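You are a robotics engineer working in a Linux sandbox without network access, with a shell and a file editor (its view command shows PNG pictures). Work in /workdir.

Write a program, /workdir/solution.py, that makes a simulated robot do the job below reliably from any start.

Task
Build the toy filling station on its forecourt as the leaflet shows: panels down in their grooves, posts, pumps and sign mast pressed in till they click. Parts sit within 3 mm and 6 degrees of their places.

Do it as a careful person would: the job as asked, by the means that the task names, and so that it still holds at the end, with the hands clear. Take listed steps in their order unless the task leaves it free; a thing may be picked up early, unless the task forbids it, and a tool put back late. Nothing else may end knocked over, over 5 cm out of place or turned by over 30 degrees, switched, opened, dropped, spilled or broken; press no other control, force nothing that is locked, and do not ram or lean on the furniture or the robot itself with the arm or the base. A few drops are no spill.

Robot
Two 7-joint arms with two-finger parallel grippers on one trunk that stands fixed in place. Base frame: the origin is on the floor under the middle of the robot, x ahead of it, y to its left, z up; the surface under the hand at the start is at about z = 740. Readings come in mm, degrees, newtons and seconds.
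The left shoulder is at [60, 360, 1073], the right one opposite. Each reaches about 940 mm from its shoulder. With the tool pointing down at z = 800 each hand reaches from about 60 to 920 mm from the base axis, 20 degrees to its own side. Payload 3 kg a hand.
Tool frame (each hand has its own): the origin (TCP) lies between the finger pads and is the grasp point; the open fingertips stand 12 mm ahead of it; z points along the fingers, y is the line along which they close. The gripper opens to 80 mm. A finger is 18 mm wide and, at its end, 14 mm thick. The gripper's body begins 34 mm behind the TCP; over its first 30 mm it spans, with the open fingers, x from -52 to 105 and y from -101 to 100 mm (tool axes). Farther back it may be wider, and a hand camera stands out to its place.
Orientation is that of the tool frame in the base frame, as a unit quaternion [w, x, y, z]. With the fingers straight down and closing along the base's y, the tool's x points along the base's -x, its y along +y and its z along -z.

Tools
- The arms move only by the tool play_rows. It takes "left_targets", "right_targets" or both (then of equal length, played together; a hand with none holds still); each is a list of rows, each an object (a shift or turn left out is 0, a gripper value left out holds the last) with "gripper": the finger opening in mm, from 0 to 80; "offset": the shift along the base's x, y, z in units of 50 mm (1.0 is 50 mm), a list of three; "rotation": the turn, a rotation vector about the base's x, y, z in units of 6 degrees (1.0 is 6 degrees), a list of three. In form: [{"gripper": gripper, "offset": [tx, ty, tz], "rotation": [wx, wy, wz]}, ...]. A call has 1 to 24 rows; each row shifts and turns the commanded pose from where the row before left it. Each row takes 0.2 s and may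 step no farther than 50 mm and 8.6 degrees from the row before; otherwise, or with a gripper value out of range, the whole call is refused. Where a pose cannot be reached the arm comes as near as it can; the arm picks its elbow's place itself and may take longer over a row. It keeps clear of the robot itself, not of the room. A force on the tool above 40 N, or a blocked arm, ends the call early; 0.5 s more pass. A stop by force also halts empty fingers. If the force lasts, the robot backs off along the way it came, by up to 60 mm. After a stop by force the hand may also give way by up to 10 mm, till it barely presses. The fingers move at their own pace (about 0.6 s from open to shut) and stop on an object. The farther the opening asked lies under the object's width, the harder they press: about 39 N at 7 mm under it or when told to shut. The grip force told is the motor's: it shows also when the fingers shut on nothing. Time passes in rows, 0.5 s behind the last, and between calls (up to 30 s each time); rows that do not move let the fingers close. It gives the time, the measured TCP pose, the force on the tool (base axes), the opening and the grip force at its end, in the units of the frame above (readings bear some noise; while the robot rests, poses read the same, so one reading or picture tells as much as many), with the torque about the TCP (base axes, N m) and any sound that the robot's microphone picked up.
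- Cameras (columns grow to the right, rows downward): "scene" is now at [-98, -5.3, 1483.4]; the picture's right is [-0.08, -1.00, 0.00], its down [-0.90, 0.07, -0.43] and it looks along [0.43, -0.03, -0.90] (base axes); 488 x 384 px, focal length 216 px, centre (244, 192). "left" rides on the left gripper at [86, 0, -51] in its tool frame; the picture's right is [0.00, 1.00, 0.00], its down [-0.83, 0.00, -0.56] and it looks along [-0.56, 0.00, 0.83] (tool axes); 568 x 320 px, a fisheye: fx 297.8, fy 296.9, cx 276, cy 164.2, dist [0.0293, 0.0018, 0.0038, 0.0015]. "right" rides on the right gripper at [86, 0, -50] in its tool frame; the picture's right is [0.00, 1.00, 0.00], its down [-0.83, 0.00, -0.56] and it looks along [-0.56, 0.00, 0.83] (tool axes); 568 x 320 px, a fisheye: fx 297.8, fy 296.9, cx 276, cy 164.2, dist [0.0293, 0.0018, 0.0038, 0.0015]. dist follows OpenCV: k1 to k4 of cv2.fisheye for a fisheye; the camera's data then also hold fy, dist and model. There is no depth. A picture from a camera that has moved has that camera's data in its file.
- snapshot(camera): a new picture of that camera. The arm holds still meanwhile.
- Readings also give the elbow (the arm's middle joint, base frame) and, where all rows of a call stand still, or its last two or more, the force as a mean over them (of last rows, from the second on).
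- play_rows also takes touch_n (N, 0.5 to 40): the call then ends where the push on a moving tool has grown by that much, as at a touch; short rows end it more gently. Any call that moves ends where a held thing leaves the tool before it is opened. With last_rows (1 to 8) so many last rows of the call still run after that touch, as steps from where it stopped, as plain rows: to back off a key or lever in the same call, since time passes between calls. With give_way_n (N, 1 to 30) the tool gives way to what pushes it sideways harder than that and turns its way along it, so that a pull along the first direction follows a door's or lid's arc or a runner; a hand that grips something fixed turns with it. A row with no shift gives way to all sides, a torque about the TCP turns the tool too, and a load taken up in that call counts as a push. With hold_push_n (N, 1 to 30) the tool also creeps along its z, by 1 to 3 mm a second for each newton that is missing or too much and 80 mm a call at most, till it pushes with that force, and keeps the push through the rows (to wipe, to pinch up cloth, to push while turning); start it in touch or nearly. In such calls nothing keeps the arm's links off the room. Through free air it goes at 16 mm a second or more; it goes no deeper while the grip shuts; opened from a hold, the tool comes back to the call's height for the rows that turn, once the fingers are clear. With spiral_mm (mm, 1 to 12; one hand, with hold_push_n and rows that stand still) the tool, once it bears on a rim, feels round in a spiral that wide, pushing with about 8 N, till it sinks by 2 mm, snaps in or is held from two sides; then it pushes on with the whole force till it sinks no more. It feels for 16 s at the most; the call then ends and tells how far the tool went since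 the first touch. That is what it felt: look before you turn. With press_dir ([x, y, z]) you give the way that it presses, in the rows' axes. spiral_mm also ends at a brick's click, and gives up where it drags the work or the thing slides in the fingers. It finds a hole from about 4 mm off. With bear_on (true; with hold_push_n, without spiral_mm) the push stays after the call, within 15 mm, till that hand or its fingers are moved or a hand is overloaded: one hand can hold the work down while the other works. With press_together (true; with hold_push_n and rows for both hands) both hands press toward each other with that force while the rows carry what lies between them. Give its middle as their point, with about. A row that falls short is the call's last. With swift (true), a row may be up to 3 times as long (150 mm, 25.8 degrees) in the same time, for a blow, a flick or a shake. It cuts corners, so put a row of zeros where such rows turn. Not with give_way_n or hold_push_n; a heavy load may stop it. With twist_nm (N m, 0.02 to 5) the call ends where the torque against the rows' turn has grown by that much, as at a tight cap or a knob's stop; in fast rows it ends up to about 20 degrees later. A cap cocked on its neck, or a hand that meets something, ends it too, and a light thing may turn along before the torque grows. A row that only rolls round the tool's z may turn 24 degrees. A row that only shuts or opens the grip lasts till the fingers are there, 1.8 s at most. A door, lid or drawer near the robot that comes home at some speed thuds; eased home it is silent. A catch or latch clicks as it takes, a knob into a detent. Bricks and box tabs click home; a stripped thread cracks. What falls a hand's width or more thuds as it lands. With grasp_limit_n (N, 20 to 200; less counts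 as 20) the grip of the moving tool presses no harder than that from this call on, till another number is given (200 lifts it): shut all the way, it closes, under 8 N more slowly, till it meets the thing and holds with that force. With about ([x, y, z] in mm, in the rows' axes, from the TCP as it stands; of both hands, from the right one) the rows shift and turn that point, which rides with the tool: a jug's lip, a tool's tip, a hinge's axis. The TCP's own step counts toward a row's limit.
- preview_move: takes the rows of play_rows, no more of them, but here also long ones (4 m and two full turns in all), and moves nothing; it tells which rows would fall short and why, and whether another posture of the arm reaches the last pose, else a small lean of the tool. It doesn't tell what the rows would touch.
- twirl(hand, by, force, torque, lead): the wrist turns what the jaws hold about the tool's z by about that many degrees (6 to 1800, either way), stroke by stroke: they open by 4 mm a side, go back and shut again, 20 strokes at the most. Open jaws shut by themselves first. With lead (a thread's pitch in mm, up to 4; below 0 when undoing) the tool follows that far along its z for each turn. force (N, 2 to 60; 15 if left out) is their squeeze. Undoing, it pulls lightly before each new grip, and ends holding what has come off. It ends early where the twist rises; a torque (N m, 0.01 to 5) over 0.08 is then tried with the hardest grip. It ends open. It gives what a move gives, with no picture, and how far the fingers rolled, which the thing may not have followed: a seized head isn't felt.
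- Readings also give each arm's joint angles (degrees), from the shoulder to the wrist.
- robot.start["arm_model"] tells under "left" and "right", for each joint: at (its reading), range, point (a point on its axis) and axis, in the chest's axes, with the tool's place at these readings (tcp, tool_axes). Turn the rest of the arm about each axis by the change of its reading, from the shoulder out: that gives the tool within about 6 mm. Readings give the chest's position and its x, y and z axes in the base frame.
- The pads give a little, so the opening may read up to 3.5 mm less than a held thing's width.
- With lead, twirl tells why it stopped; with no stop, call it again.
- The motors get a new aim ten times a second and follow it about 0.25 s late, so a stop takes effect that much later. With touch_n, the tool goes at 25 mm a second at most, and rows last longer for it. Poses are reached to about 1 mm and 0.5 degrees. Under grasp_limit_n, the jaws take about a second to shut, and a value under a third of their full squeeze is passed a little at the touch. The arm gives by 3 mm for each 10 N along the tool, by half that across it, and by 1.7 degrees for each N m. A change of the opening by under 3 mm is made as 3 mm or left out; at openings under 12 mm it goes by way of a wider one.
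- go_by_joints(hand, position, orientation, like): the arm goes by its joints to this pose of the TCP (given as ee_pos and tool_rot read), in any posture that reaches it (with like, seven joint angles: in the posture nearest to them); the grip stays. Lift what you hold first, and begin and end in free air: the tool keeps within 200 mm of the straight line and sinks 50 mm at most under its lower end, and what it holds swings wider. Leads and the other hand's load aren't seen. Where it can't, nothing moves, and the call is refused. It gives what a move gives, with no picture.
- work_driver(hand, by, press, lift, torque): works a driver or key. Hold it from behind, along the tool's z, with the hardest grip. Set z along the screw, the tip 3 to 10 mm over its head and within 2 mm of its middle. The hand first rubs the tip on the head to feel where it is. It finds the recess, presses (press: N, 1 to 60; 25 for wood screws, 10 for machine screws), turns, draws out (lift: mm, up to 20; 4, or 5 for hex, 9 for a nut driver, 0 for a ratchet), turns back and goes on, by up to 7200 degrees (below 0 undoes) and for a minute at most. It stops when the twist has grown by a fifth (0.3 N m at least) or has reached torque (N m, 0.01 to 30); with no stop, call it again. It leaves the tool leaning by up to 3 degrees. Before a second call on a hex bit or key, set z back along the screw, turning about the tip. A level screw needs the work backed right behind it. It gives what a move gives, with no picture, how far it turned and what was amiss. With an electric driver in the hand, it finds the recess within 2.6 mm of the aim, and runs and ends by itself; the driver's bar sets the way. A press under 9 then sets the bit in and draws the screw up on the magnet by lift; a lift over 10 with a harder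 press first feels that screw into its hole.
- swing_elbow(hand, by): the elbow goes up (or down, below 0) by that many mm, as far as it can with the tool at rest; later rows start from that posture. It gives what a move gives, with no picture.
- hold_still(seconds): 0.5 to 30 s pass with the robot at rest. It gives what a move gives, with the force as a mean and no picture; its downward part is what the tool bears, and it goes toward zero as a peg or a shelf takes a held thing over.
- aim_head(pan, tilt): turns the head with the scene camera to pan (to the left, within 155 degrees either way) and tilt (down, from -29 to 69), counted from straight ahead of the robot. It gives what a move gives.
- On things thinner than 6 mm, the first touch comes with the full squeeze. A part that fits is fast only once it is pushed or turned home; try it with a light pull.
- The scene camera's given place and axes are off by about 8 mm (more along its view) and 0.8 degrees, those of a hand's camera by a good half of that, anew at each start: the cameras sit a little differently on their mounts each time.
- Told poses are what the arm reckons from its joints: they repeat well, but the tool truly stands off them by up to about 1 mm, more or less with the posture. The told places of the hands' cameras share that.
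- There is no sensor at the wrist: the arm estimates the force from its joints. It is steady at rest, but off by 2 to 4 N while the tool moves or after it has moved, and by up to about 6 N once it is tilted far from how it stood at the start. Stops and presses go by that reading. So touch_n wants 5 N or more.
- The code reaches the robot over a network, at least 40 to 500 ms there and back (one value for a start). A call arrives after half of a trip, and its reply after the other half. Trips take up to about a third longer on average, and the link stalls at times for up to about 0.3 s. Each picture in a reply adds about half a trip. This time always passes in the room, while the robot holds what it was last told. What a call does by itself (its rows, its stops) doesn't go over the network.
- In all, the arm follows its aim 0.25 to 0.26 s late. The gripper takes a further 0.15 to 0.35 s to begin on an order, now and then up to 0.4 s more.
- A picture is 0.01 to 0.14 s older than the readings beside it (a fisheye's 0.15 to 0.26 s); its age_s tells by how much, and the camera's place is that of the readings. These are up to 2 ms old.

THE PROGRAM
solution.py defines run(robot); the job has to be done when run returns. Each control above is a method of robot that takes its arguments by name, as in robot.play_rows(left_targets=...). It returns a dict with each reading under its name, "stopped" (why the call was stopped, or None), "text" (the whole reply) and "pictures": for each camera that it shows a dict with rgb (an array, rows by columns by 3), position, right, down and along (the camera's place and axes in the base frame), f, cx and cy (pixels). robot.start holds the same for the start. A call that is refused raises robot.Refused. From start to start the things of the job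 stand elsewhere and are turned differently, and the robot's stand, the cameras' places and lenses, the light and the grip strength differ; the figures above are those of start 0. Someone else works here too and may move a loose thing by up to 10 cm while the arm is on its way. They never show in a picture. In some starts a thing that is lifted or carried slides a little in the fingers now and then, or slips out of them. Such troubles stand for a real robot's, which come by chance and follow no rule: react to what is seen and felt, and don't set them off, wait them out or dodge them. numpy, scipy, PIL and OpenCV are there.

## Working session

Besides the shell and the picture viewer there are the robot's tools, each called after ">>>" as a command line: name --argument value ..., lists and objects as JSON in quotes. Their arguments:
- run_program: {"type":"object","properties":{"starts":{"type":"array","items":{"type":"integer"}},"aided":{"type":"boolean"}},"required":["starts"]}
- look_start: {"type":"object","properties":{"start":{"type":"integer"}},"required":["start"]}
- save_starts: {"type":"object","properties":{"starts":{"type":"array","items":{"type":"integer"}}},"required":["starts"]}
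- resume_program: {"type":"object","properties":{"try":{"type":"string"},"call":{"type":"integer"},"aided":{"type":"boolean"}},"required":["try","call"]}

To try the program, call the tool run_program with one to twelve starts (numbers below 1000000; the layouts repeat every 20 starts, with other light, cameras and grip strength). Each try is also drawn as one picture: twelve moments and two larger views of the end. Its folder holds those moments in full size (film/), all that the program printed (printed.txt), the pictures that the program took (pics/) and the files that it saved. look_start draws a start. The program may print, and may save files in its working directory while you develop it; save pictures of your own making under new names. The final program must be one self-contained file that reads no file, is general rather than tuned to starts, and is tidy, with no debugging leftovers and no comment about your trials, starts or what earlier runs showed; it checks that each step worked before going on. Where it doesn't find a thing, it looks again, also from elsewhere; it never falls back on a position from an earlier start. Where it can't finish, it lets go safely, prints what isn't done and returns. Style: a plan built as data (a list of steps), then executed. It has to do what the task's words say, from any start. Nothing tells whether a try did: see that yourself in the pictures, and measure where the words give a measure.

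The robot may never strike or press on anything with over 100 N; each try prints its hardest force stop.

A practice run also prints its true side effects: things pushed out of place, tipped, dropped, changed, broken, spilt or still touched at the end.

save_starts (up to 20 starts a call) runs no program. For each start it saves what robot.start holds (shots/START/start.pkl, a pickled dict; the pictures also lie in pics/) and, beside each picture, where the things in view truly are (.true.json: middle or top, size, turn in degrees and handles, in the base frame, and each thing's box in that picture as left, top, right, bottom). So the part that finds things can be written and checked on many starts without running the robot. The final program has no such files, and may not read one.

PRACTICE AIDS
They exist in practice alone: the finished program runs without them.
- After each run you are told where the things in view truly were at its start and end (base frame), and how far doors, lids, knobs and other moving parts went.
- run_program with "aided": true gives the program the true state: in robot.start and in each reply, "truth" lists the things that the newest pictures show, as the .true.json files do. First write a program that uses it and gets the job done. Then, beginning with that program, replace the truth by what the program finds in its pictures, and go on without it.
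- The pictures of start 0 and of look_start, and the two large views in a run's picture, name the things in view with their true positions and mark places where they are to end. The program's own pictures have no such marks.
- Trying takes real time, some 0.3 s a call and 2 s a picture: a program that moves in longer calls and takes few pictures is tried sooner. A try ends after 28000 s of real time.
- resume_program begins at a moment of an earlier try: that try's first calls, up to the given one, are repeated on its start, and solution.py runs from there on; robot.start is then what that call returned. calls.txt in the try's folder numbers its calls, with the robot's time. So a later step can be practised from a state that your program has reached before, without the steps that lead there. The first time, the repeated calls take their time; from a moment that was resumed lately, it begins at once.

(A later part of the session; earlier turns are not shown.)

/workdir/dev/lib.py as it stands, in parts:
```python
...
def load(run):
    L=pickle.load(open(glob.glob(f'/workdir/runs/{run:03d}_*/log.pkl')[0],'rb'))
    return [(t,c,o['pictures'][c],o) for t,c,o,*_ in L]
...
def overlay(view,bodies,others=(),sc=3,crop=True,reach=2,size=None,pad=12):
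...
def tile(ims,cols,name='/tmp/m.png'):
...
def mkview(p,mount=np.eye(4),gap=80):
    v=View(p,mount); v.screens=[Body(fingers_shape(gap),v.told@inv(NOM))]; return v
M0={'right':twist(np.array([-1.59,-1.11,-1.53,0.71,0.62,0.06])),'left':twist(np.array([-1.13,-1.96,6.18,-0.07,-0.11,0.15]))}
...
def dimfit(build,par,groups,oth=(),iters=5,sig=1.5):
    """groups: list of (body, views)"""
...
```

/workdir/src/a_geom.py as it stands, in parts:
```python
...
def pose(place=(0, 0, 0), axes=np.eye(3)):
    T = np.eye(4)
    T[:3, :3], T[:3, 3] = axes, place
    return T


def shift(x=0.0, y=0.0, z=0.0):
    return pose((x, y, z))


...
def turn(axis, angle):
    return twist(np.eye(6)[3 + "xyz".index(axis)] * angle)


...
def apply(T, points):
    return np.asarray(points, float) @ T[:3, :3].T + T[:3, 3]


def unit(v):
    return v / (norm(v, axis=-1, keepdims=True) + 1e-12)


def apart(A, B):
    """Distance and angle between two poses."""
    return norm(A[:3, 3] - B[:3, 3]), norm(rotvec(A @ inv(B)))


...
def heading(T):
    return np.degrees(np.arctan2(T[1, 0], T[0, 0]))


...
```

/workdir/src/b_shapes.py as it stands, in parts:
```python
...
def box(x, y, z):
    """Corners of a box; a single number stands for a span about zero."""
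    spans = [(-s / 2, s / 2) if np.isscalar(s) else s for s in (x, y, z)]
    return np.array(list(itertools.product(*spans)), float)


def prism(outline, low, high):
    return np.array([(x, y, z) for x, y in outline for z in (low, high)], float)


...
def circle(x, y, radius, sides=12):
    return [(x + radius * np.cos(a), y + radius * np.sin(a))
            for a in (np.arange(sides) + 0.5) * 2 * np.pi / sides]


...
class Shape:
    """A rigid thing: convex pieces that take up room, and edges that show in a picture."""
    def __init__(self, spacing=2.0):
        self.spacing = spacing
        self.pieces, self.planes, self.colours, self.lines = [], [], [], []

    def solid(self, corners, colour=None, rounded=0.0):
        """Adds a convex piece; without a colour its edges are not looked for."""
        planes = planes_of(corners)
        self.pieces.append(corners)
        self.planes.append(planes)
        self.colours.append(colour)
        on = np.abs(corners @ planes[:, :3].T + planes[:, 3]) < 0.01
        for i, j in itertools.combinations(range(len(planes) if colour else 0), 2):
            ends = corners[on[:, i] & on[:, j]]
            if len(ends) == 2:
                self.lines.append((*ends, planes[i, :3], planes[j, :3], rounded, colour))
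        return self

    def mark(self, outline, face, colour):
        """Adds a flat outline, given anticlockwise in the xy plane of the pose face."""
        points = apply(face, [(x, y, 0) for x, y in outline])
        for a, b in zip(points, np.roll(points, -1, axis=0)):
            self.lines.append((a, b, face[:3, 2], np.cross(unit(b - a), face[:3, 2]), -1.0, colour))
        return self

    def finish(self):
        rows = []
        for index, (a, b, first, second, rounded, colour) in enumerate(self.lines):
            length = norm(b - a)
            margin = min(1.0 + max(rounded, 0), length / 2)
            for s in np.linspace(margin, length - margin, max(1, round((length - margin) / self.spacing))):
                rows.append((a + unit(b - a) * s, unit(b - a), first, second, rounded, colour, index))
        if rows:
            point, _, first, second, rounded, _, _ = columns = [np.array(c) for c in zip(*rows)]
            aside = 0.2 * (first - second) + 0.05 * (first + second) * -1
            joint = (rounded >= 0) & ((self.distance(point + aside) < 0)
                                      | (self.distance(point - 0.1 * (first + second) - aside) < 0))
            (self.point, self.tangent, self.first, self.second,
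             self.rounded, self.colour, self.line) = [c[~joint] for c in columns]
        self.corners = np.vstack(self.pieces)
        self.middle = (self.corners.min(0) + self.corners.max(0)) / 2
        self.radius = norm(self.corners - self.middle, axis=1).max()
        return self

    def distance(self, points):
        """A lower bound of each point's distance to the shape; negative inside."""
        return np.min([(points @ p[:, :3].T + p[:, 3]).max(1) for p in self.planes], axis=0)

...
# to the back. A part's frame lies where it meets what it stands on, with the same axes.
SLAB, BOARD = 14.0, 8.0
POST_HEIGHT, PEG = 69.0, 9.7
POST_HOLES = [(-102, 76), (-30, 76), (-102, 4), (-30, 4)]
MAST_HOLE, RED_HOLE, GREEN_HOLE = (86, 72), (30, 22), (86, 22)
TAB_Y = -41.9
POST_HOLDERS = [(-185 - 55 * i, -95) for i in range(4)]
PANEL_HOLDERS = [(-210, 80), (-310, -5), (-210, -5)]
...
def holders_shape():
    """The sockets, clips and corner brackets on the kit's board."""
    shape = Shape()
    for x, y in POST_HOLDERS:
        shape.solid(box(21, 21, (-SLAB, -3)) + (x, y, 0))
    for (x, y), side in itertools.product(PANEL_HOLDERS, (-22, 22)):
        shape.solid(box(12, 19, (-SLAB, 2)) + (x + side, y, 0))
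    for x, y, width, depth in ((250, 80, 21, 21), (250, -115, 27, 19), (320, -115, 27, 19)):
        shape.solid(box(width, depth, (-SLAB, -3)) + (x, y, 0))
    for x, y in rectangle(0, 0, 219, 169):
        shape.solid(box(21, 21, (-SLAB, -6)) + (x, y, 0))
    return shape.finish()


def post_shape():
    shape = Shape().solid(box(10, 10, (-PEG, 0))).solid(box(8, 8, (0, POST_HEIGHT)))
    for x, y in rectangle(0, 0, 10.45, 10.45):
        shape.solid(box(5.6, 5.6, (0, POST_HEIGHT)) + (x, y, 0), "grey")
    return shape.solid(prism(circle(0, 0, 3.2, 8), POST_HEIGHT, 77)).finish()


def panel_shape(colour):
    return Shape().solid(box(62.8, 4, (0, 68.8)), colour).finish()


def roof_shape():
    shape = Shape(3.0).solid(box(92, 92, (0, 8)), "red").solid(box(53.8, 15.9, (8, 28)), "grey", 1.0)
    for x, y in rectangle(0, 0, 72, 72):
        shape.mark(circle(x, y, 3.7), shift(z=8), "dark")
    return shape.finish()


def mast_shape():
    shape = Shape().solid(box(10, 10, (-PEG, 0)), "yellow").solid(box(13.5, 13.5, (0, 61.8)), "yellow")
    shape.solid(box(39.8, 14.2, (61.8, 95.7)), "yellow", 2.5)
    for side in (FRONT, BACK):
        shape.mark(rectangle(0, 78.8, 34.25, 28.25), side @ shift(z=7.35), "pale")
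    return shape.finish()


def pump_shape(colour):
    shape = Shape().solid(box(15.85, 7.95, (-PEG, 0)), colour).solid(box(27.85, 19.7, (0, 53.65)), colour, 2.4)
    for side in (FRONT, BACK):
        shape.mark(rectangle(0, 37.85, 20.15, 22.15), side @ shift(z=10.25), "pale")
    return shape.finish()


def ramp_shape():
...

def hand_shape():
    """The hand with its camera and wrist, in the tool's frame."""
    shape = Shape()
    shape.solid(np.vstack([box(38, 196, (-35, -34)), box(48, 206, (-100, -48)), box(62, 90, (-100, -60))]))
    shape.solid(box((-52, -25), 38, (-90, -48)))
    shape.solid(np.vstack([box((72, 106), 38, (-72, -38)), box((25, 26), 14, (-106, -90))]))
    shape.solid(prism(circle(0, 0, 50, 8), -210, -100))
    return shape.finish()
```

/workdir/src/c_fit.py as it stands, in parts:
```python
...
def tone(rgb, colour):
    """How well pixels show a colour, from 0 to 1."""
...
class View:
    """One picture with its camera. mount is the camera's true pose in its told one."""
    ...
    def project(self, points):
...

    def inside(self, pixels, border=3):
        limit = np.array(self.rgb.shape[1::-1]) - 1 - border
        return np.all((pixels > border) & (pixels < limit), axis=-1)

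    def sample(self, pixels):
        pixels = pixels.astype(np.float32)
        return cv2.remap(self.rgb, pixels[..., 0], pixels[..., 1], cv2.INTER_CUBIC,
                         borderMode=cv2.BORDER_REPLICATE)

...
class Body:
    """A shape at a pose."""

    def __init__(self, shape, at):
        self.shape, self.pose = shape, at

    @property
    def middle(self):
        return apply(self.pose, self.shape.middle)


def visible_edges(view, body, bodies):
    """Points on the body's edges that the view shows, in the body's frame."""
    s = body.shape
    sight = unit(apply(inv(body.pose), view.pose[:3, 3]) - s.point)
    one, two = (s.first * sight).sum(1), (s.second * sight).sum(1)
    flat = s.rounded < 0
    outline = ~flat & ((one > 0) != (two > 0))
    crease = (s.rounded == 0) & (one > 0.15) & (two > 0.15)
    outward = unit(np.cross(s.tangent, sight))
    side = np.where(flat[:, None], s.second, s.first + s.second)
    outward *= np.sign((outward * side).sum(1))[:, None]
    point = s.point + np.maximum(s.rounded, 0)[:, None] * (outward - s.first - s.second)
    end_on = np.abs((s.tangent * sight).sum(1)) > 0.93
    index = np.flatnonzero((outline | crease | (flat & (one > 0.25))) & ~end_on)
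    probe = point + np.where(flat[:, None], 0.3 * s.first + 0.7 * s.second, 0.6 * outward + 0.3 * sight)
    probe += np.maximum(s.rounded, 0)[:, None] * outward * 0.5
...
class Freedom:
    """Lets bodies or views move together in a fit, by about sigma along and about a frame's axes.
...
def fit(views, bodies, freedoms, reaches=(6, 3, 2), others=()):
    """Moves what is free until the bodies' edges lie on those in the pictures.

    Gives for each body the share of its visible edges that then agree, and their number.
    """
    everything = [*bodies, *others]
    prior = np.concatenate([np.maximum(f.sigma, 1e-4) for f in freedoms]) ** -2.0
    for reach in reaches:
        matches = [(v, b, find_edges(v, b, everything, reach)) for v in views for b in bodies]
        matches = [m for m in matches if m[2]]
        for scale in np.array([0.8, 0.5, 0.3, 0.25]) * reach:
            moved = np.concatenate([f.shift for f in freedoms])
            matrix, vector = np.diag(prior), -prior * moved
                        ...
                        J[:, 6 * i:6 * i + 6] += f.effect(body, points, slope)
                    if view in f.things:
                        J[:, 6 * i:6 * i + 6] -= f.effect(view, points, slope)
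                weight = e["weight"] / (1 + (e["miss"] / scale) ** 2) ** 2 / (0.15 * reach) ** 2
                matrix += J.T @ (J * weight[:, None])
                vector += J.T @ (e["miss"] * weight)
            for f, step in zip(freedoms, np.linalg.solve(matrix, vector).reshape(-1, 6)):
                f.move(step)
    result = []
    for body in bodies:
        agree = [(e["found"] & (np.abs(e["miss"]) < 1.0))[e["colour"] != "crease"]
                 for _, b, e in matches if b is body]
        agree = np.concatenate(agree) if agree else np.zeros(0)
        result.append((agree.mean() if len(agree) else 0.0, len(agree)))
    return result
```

View /tmp/m.png

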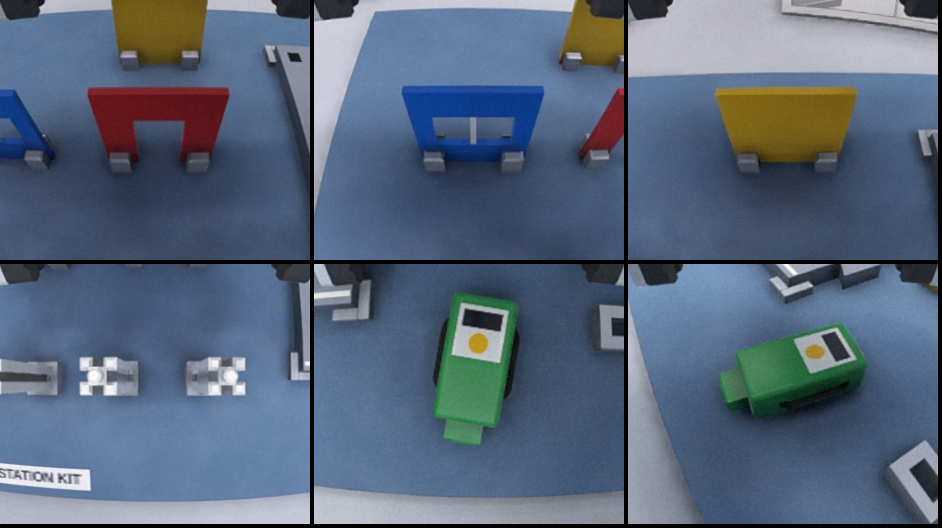

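```bash
cd /workdir; cat dev/cam0.py | head -40; python - <<'E'
exec(open('dev/lib.py').read())
L=load(4)
def build(arg,w,lo,hi):
    s=Shape()
    for side in (-1,1): s.solid(box((w/2,31.4),4,(0,68.8))*(side,1,1),arg)
    s.solid(box(w,4,(hi,68.8)),arg)
    if arg=='blue': s.solid(box(w,4,(0,lo)),arg)
    return s.finish()
C=shift(454.5,-10,762)@turn('z',-90)
V={i:mkview(L[i][2],M0['left']) for i in (19,23,24,25,26,27)}
d=Body(build('red',26,0,46),C@shift(-210,-5,-14)); w=Body(build('blue',40,26,52),C@shift(-310,-5,-14))
dimfit(build,dict(w=26,lo=0,hi=46),[(d,[V[23],V[24]],'red')],iters=6,sig=5)
dimfit(build,dict(w=40,lo=26,hi=52),[(w,[V[23],V[24]],'blue')],iters=6,sig=5)
tile([overlay(V[23],[d]),overlay(V[24],[w])],2)
E
```

```text
import numpy as np, cv2, pickle
from scipy.spatial.transform import Rotation as Rot
def T_of(R,p):
    T=np.eye(4);T[:3,:3]=R;T[:3,3]=p;return T
def ortho(M):
    u,_,v=np.linalg.svd(M);return u@v
def twist(x): return T_of(Rot.from_rotvec(x[3:6],degrees=True).as_matrix(),x[:3])
class View:
    def __init__(s,pic,corr=np.eye(4)):
        s.rgb=pic['rgb']; s.T0=T_of(ortho(np.c_[pic['right'],pic['down'],pic['along']]),pic['position']); s.T=s.T0@corr
        s.f=np.array([pic['f'],pic.get('fy',pic['f'])]); s.c=np.array([pic['cx'],pic['cy']]); s.k=pic.get('dist')
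    def project(s,P,T=None):
        T=s.T if T is None else T
        Q=(P-T[:3,3])@T[:3,:3]
        r=np.hypot(Q[...,0],Q[...,1])+1e-9; th=np.arctan2(r,Q[...,2]); t2=th*th; k=s.k
        d=th*(1+t2*(k[0]+t2*(k[1]+t2*(k[2]+t2*k[3]))))
        return Q[...,:2]*(d/r)[...,None]*s.f+s.c
    def plane(s,o,u,v,ur,vr,res):
        U,V=np.meshgrid(np.arange(ur[0],ur[1],res),np.arange(vr[0],vr[1],res))
        P=np.array(o)+U[...,None]*np.array(u)+V[...,None]*np.array(v)
        m=s.project(P).astype(np.float32)
        return cv2.remap(s.rgb,m[...,0],m[...,1],cv2.INTER_CUBIC)
def grid(im,ur,vr,res,step=10,col=(255,0,255)):
    im=im.copy()
    for u in np.arange(np.ceil(ur[0]/step)*step,ur[1],step):
        for v in np.arange(np.ceil(vr[0]/step)*step,vr[1],step):
            x,y=int(round((u-ur[0])/res)),int(round((v-vr[0])/res)); cv2.drawMarker(im,(x,y),col,cv2.MARKER_CROSS,5,1)
    for u in np.arange(np.ceil(ur[0]/step/2)*step*2,ur[1],step*2): cv2.putText(im,'%d'%u,(int((u-ur[0])/res)-10,12),0,.4,col,1)
    for v in np.arange(np.ceil(vr[0]/step/2)*step*2,vr[1],step*2): cv2.putText(im,'%d'%v,(0,int((v-vr[0])/res)+4),0,.4,col,1)
    return im
def load(run):
    import glob
    L=pickle.load(open(glob.glob(f'/workdir/runs/{run:03d}_*/log.pkl')[0],'rb'))
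    return [(t,c,o['pictures'][c],o) for t,c,o in L]
def save(n,im): cv2.imwrite(n,im[...,::-1])
{'w': (26.88, 0.15), 'lo': (0.0, 5.0), 'hi': (47.59, 0.15)} rms 0.34 [array([450.66, 200.12, 781.1 ])] [array([450.67, 200.14, 746.7 ])]
{'w': (42.49, 0.18), 'lo': (21.89, 0.22), 'hi': (49.79, 0.13)} rms 0.23 [array([450.34, 300.58, 781.73])] [array([450.19, 300.61, 747.33])]
(304, 998, 3)
```

View /tmp/m.png

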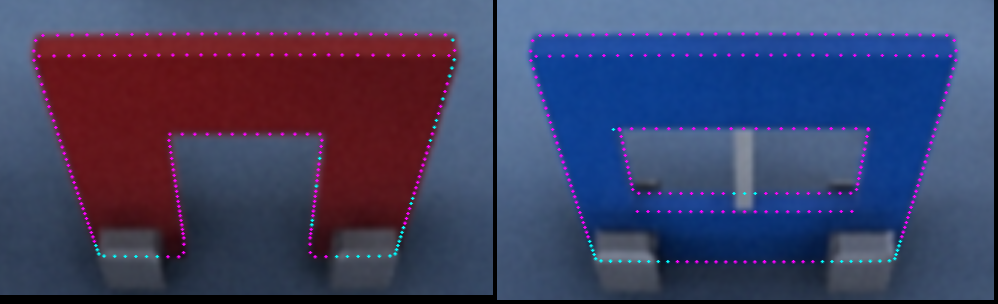

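```bash
cd /workdir; python - <<'E'
import re
s=open('src/b_shapes.py').read()
s=s.replace('''        self.pieces, self.planes, self.colours, self.lines = [], [], [], []
''','''        self.pieces, self.planes, self.colours, self.lines, self.skin, self.labels = [], [], [], [], [], []
''')
s=s.replace('''        for i, j in itertools.combinations(range(len(planes) if colour else 0), 2):
            ends = corners[on[:, i] & on[:, j]]
            if len(ends) == 2:
                self.lines.append((*ends, planes[i, :3], planes[j, :3], rounded, colour))
        return self
''','''        for i, j in itertools.combinations(range(len(planes)), 2):
            ends = corners[on[:, i] & on[:, j]]
            if len(ends) == 2:
                self.skin.append(np.linspace(*ends, 2 + int(norm(ends[1] - ends[0]) / self.spacing / 3)))
                if colour:
                    self.lines.append((*ends, planes[i, :3], planes[j, :3], rounded, colour))
        return self
''')
s=s.replace('''        points = apply(face, [(x, y, 0) for x, y in outline])
''','''        points = apply(face, [(x, y, 0) for x, y in outline])
        self.labels.append((points, face[:3, 2]))
''')
s=s.replace('''        self.corners = np.vstack(self.pieces)
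''','''        self.corners, self.skin = np.vstack(self.pieces), np.unique(np.vstack(self.skin), axis=0)
''')
s=s.replace('((250, 80, 21, 21), (250, -115, 27, 19), (320, -115, 27, 19))','((245, 96, 21, 21), (245, -101, 27, 19), (315, -101, 27, 19))')
s=s.replace('''def panel_shape(colour):
    return Shape().solid(box(62.8, 4, (0, 68.8)), colour).finish()
''','''def panel_shape(colour, opening=0.0, sill=0.0, lintel=0.0):
    shape = Shape()
    for x, z in (((-31.4, -opening / 2), (0, 68.8)), ((opening / 2, 31.4), (0, 68.8)),
                 (opening, (0, sill)), (opening, (lintel, 68.8))):
        if x and z[1]:
            shape.solid(box(x, 4, z), colour)
    return shape.finish()
''')
i=s.index('def hand_shape')
s=s[:i]+'''def hand_shape():
    """The hand with its camera and wrist, in the tool's frame."""
    shape = Shape(4.0)
    shape.solid(np.vstack([box(38, 196, (-35, -34)), box(48, 206, (-100, -48)), box(62, 90, (-100, -60))]))
    shape.solid(box((-52, -25), 40, (-90, -45)))
    shape.solid(np.vstack([box((71, 106), 34, (-78, -45)), box((25, 26), 14, (-106, -90))]))
    shape.solid(prism(circle(0, 0, 90, 8), -140, -105)).solid(prism(circle(0, 0, 55, 8), -260, -100))
    return shape.finish()


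def ground_shape():
    """The table and the kit's board on it."""
    shape = Shape(100.0).solid(box(2400, 1600, (-SLAB - 60, -SLAB - BOARD)))
    return shape.solid(box(*BOARD_SIZE, (-SLAB - BOARD, -SLAB)) + (*BOARD_MIDDLE, 0)).finish()


def backdrop_shape():
    """The room behind the board, where the leaflet stands and the hands do well to keep out."""
    return Shape(20.0).solid(np.vstack([box(900, (185, 480), (-SLAB - BOARD, -SLAB)),
                                        box(900, (350, 480), (240, 250))])).finish()


'''
s=s.replace('''SLAB, BOARD = 14.0, 8.0
''','''SLAB, BOARD = 14.0, 8.0
BOARD_SIZE, BOARD_MIDDLE = (860, 340), (20, -15)
''')
open('src/b_shapes.py','w').write(s)

s=open('src/c_fit.py').read()
i=s.index('    result = []\n    for body in bodies:')
s=s[:i]+'''    return [agreement([e for _, b, e in matches if b is body]) for body in bodies]


def agreement(matches):
    """How well the edges that should show lie on edges in the pictures, from 0 to 1, and their number."""
    near = [(e["found"] * np.exp(-e["miss"] ** 2 / 1.5))[e["colour"] != "crease"] for e in matches]
    near = np.concatenate([[], *near])
    return near.sum() / max(len(near), 1), len(near)


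def best_fit(views, body, starts, sigma, reaches, others=(), frame=None):
    """Fits the body from several starting poses, leaves it at the best and gives that one's agreement."""
    tries = []
    for body.pose in starts:
        share, count = fit(views, [body], [Freedom([body], sigma, frame)], reaches, others)[0]
        tries.append((share * count / (count + 8), body.pose))
    share, body.pose = max(tries, key=lambda t: t[0])
    return share


'''
s=s.replace('''    Gives for each body the share of its visible edges that then agree, and their number.
''','''    Gives each body's agreement.
''')
s=s.replace('''    @property
    def middle(self):
        return apply(self.pose, self.shape.middle)
''','''    @property
    def middle(self):
        return apply(self.pose, self.shape.middle)

    @property
    def corners(self):
        return apply(self.pose, self.shape.corners)


def clearance(bodies, others, enough=30.0):
    """The least distance between two sets of bodies, as far as it is under enough."""
    least = enough
    for one, two in itertools.product(bodies, others):
        for a, b in ((one, two), (two, one)):
            if norm(a.middle - b.middle) < a.shape.radius + b.shape.radius + least:
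                points = apply(inv(b.pose) @ a.pose, a.shape.skin)
                near = (points > b.shape.corners.min(0) - least) & (points < b.shape.corners.max(0) + least)
                least = b.shape.distance(points[near.all(1)]).min(initial=least)
    return least
''')
open('src/c_fit.py','w').write(s)
E
cat > src/c_find.py <<'E'
E
rm src/c_find.py
cat > src/d_find.py <<'E'
# ---------------------------------------------------------------- finding things in pictures

def rough_forecourt(view, height):
    """Finds the grey forecourt on its blue board. Gives its pose and how alike the picture is."""
    step, half = 5.0, 100
    x, y = np.meshgrid(np.arange(-300, 1500, step), np.arange(-900, 900, step))
    pixels = view.project(np.dstack([x, y, np.full_like(x, height)]))
    red, _, blue = np.moveaxis(view.sample(pixels), -1, 0)
    blueness = (np.clip((blue - red) / (blue + 20), 0.0, 0.4) * view.inside(pixels)).astype(np.float32)
    grid = np.dstack([*np.meshgrid(*[np.arange(-half, half + 1) * step] * 2), np.zeros((2 * half + 1,) * 2)])
    tries = []
    for angle in range(-150, -29, 3):
        local = apply(turn("z", -angle), grid)[..., :2]
        beyond = (np.abs(local - BOARD_MIDDLE) - np.divide(BOARD_SIZE, 2)).max(2)
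        slab = (np.abs(local) < (115, 90)).all(2)
        kinds = (slab, (beyond < 0) & ~slab, (beyond >= 0) & (beyond < 40))
        template = sum(weight * kind / kind.sum() for weight, kind in zip((-0.5, 1.0, -0.5), kinds))
        scores = cv2.matchTemplate(blueness, template.astype(np.float32), cv2.TM_CCORR)
        _, score, _, (column, row) = cv2.minMaxLoc(scores)
        at = row + half, column + half
        tries.append((score / 0.3, shift(x[at], y[at], height) @ turn("z", angle)))
    return max(tries, key=lambda t: t[0])


def paint(view, body, colour, canvas, corner=(0, 0)):
    """Draws a body: 1 where it shows the colour, 2 where it doesn't, 3 on its labels."""
    shape, eye = body.shape, apply(inv(body.pose), view.pose[:3, 3])
    order = np.argsort([-norm(piece.mean(0) - eye) for piece in shape.pieces])
    patches = [(shape.pieces[i], 1 if shape.colours[i] == colour else 2) for i in order]
    patches += [(points, 3) for points, facing in shape.labels if (eye - points[0]) @ facing > 0]
    for points, value in patches:
        pixels = np.round((view.project(apply(body.pose, points)) - corner) * 16).astype(np.int32)
        cv2.fillConvexPoly(canvas, cv2.convexHull(pixels), value, shift=4)
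    return canvas


def sightings(view, part, known, ground, most=6):
    """Poses at which the part would explain a patch of its colour in the picture, likeliest first."""
    shown = tone(view.rgb, part.colour).astype(np.float32)
    taken = np.zeros(shown.shape, np.uint8)
    for body in known:
        if part.colour in body.shape.colours and view.inside(view.project(body.middle), -60):
            paint(view, body, part.colour, taken)
    shown[cv2.dilate(taken, np.ones((5, 5))) > 0] = 0
    mask = cv2.morphologyEx((shown > 0.5).astype(np.uint8), cv2.MORPH_CLOSE, np.ones((3, 3)))
    _, _, patches, middles = cv2.connectedComponentsWithStats(mask)
    found = []
    for (left, top, width, height, area), middle in zip(patches[1:], middles[1:]):
        spot = view.on_level(middle, ground.pose[2, 3])
        size = view.focal[0] / norm(spot - view.pose[:3, 3])
        if not 120 < area / size ** 2 < 25000 or not 0.3 < size < 6:
            continue
        half = int(part.shape.radius * size * 1.25) + 5
        region = np.pad(shown, 2 * half)[top:top + height + 4 * half, left:left + width + 4 * half]
        for rest, angle in itertools.product(part.rests, range(0, 360, 12)):
            guess = Body(part.shape, lay(part.shape, turn("z", angle) @ rest, spot, ground))
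            centre = view.project(guess.middle)
            canvas = paint(view, guess, part.colour, np.zeros((2 * half + 1,) * 2, np.uint8), centre - half)
            inside = canvas == 1
            around = (cv2.dilate(canvas, np.ones((7, 7))) > 0) & ~inside & (canvas != 3)
            template = inside / max(inside.sum(), 1) - around / max(around.sum(), 1)
            scores = cv2.matchTemplate(region, template.astype(np.float32), cv2.TM_CCORR)
            _, score, _, place = cv2.minMaxLoc(scores)
            if score > 0.45:
                there = view.on_level(np.add(place, (left, top)) - half, guess.middle[2])
                found.append((score, lay(part.shape, turn("z", angle) @ rest, there, ground)))
    best = []
    for _, at in sorted(found, key=lambda f: -f[0]):
        if len(best) < most and not any(part.is_near(at, other, 15, 30) for other in best):
            best.append(at)
    return best


def lay(shape, attitude, spot, ground):
    """The pose of a shape that rests in this attitude, with its middle over the spot."""
    local = apply(inv(ground.pose), spot)[:2]
    on_board, on_slab = (np.abs(local - BOARD_MIDDLE) < np.divide(BOARD_SIZE, 2)).all(), (abs(local) < (115, 90)).all()
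    level = ground.pose[2, 3] - SLAB * (not on_slab) - BOARD * (not on_board)
    middle = apply(attitude, shape.middle)
    return shift(*(spot - middle)[:2], level - apply(attitude, shape.corners)[:, 2].min()) @ attitude


E
python - <<'E'
s=open('/workdir/src/c_fit.py').read()
s=s.replace('''    def inside(self, pixels, border=3):''','''    def on_level(self, pixel, height):
        """The point at this height that a pixel shows."""
        flat = (pixel - self.centre) / self.focal
        angle = np.arctan(norm(flat)) if self.bend is None else norm(flat)
        for _ in range(0 if self.bend is None else 4):
            angle = norm(flat) / np.polyval([*self.bend[::-1], 1.0], angle ** 2)
        ray = self.pose[:3, :3] @ [*unit(flat) * np.sin(angle), np.cos(angle)]
        return self.pose[:3, 3] + ray * (height - self.pose[2, 3]) / min(ray[2], -0.05)

    def inside(self, pixels, border=3):''')
open('/workdir/src/c_fit.py','w').write(s)
E
mv src/d_arm.py src/f_arm.py
cat > src/e_parts.py <<'E'
# ---------------------------------------------------------------- the parts and the plan

class Grip:
    """A way to hold a part: the tool's pose in the part's frame."""

    def __init__(self, at, width, cost=0.0):
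        self.pose, self.width, self.cost = at, width, cost


def grips(*holds):
    """Grips all round each hold: (closing axis, width, middle, how far the tool may stay back, cost)."""
    found = []
    for axis, width, middle, backs, cost in holds:
        for side, angle, back in itertools.product((1, -1), range(0, 360, 10), backs):
            y, z = side * np.eye(3)["xy".index(axis)], apply(turn(axis, angle), (0, 0, -1))
            at = pose(middle - back * z, np.column_stack([np.cross(y, z), y, z]))
            found.append(Grip(at, width, cost + (back - backs[0]) / 10))
    return found


class Kind:
    """What parts of one kind have in common.

    lead is how far a part goes down once it has entered its place, rests are the attitudes
    in which it can lie, and twins the turns that leave it looking the same.
    """

    def __init__(self, shape, colour, lead, grips, rests, twins=(0, 180), clicks=False):
        self.shape, self.colour, self.lead, self.grips, self.clicks = shape, colour, lead, grips, clicks
        self.rests, self.twins = rests, [turn("z", angle) for angle in twins]


UPRIGHT, ON_BACK, ON_SIDE, ON_HEAD = np.eye(4), turn("x", -90), turn("y", 90), turn("x", 180)


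def panel(colour, *opening):
    holds = grips(("y", 4.0, (0, 0, 60), [0], 0), ("x", 62.8, (0, 0, 18), [10.5], 1))
    return Kind(panel_shape(colour, *opening), colour, 68.8, holds, [ON_BACK])


def pump(colour):
    holds = grips(*[(axis, width, (0, 0, z), [0, 4], 0)
                    for axis, width in (("x", 27.9), ("y", 19.8)) for z in (10, 44)])
    return Kind(pump_shape(colour), colour, PEG, holds, [ON_BACK, ON_SIDE, ON_HEAD], clicks=True)


POST = Kind(post_shape(), "grey", PEG,
            grips(*[(axis, 16.0, (0, 0, z), backs, 0) for axis in "xy" for z, backs in ((59, [0]), (14, [6]))]),
            [ON_BACK], (0, 90, 180, 270), clicks=True)
MAST = Kind(mast_shape(), "yellow", PEG,
            grips(*[(axis, 13.5, (0, 0, z), [7], 0) for axis in "xy" for z in (15, 40)],
                  ("y", 14.2, (0, 0, 85), [0], 0), ("x", 39.8, (0, 0, 85), [0], 0)),
            [ON_BACK, turn("y", 81)], clicks=True)
ROOF = Kind(roof_shape(), "red", 8.0, grips(("y", 15.9, (0, 0, 18), [4], 0)), [UPRIGHT])
RAMP = Kind(ramp_shape(), "yellow", SLAB,
            grips(*[("y", 63.6, (x, 0, 10), [4], cost) for x, cost in ((27, 0), (12, 0.5), (43, 0.5))]),
            [UPRIGHT, ON_HEAD, ON_BACK], (0,))


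class Part(Body):
    """One step of the plan: a part, its place on the forecourt and the holder that it comes in.

    Its pose is None while it isn't known where it is.
    """

    def __init__(self, name, kind, place, holder=None):
        self.__dict__.update(vars(kind))
        super().__init__(kind.shape, None)
        self.name, self.place, self.holder, self.placed = name, place, holder, False

    def is_near(self, one, other, distance, angle):
        gaps = [apart(one @ twin @ pose(self.shape.middle), other @ pose(self.shape.middle)) for twin in self.twins]
        return any(d < distance and a < angle for d, a in gaps)


def leaflet():
    """The steps in the leaflet's order."""
    wall, window, door = (shift(*holder, -SLAB) for holder in PANEL_HOLDERS)
    return [
        *[Part(f"post {i + 1}", POST, shift(*hole), shift(*holder, -3))
          for i, (hole, holder) in enumerate(zip(POST_HOLES, POST_HOLDERS))],
        Part("yellow wall", panel("yellow"), shift(-66, 76), wall),
        Part("blue window", panel("blue", 42.5, 22.0, 49.8), shift(-102, 40) @ turn("z", 90), window),
        Part("red door", panel("red", 26.7, 0.0, 47.0), shift(-66, 4), door),
        Part("roof", ROOF, shift(-66, 40, POST_HEIGHT)),
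        Part("sign mast", MAST, shift(*MAST_HOLE)),
        Part("red pump", pump("red"), shift(*RED_HOLE)),
        Part("green pump", pump("green"), shift(*GREEN_HOLE)),
        Part("ramp", RAMP, shift(115.5, TAB_Y, -SLAB)),
    ]


E
python - <<'E'
exec(open('dev/lib.py').read())
import json,time
for s in range(20):
    st=pickle.load(open(f'shots/{s}/start.pkl','rb'))
    t=json.load(open(f'shots/{s}/pics/000_scene.true.json'))['things']
    b=[x for x in t if 'board' in x['name']][0]['centre']
    t0=time.time(); sc,T=rough_forecourt(View(st['pictures']['scene']),755)
    print(s,round(sc,2),T[:2,3]-(b[0]+15,b[1]+20),round(heading(T)),round(time.time()-t0,1),st['left_ee_pos'],st['right_ee_pos'],st['head pan, tilt'])
E
```

```text
0 0.51 [20. -5.] -90 1.0 [553.9, 137.7, 1087.8] [526.5, -264.6, 997.7] [-4.5, 64.2]
1 0.48 [-10.   5.] -90 1.0 [538.6, 226.5, 1094.8] [565.5, -224.9, 1076.7] [-2.0, 44.8]
2 0.53 [20.  0.] -90 0.7 [574.8, 208.4, 1010.6] [604.4, -290.0, 1062.7] [2.4, 50.6]
3 0.5 [-10.   5.] -90 0.9 [641.3, 123.7, 1071.3] [568.1, -373.5, 1019.0] [-3.4, 53.0]
4 0.47 [10.  0.] -90 0.8 [518.0, 138.9, 1001.7] [642.2, -264.5, 1093.9] [-3.5, 53.4]
5 0.61 [0. 0.] -90 1.1 [427.5, 296.4, 1039.5] [622.9, -143.1, 1021.4] [1.4, 52.8]
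6 0.52 [-10.   5.] -90 0.6 [408.1, 44.5, 1075.4] [545.2, -365.7, 1063.1] [-5.5, 54.1]
7 0.62 [5. 0.] -90 0.6 [520.9, 303.5, 995.5] [618.7, -154.0, 1085.3] [5.1, 57.5]
8 0.58 [-10. -10.] -90 0.6 [591.1, 329.1, 1062.6] [539.9, -118.5, 1057.2] [2.0, 48.5]
9 0.53 [ 0. 15.] -90 1.0 [533.5, 277.9, 1044.2] [604.3, -121.3, 1013.3] [2.2, 53.6]
10 0.62 [-5. -5.] -90 0.8 [587.1, 269.9, 1033.8] [647.1, -255.2, 1008.0] [0.1, 48.6]
11 0.59 [-10.  -5.] -90 0.5 [612.8, 110.3, 1051.5] [531.0, -263.2, 1060.8] [-4.1, 49.1]
12 0.58 [35.  5.] -90 0.6 [485.5, 255.4, 995.3] [636.1, -198.4, 1060.6] [1.0, 49.9]
13 0.6 [  0. -10.] -90 0.6 [545.8, 190.9, 1055.3] [487.3, -189.1, 1018.6] [-4.1, 55.7]
14 0.61 [25.  0.] -90 0.8 [564.7, 316.8, 1016.3] [627.5, -259.5, 1003.2] [3.0, 51.8]
15 0.57 [-10.   0.] -90 0.6 [649.3, 186.8, 1068.3] [526.3, -305.9, 1061.8] [0.1, 49.3]
16 0.49 [25. -5.] -90 0.6 [612.9, 229.2, 1080.4] [577.2, -360.7, 1021.9] [-4.4, 50.3]
17 0.57 [15.  5.] -90 0.8 [474.6, 395.8, 1030.0] [546.3, -159.2, 998.6] [0.6, 65.0]
18 0.58 [0. 0.] -90 0.6 [633.5, 292.4, 991.0] [625.4, -208.8, 1019.0] [5.2, 56.0]
19 0.54 [ -5. -10.] -90 0.8 [514.4, 186.9, 1042.7] [487.5, -252.0, 1037.7] [-1.4, 52.4]
```

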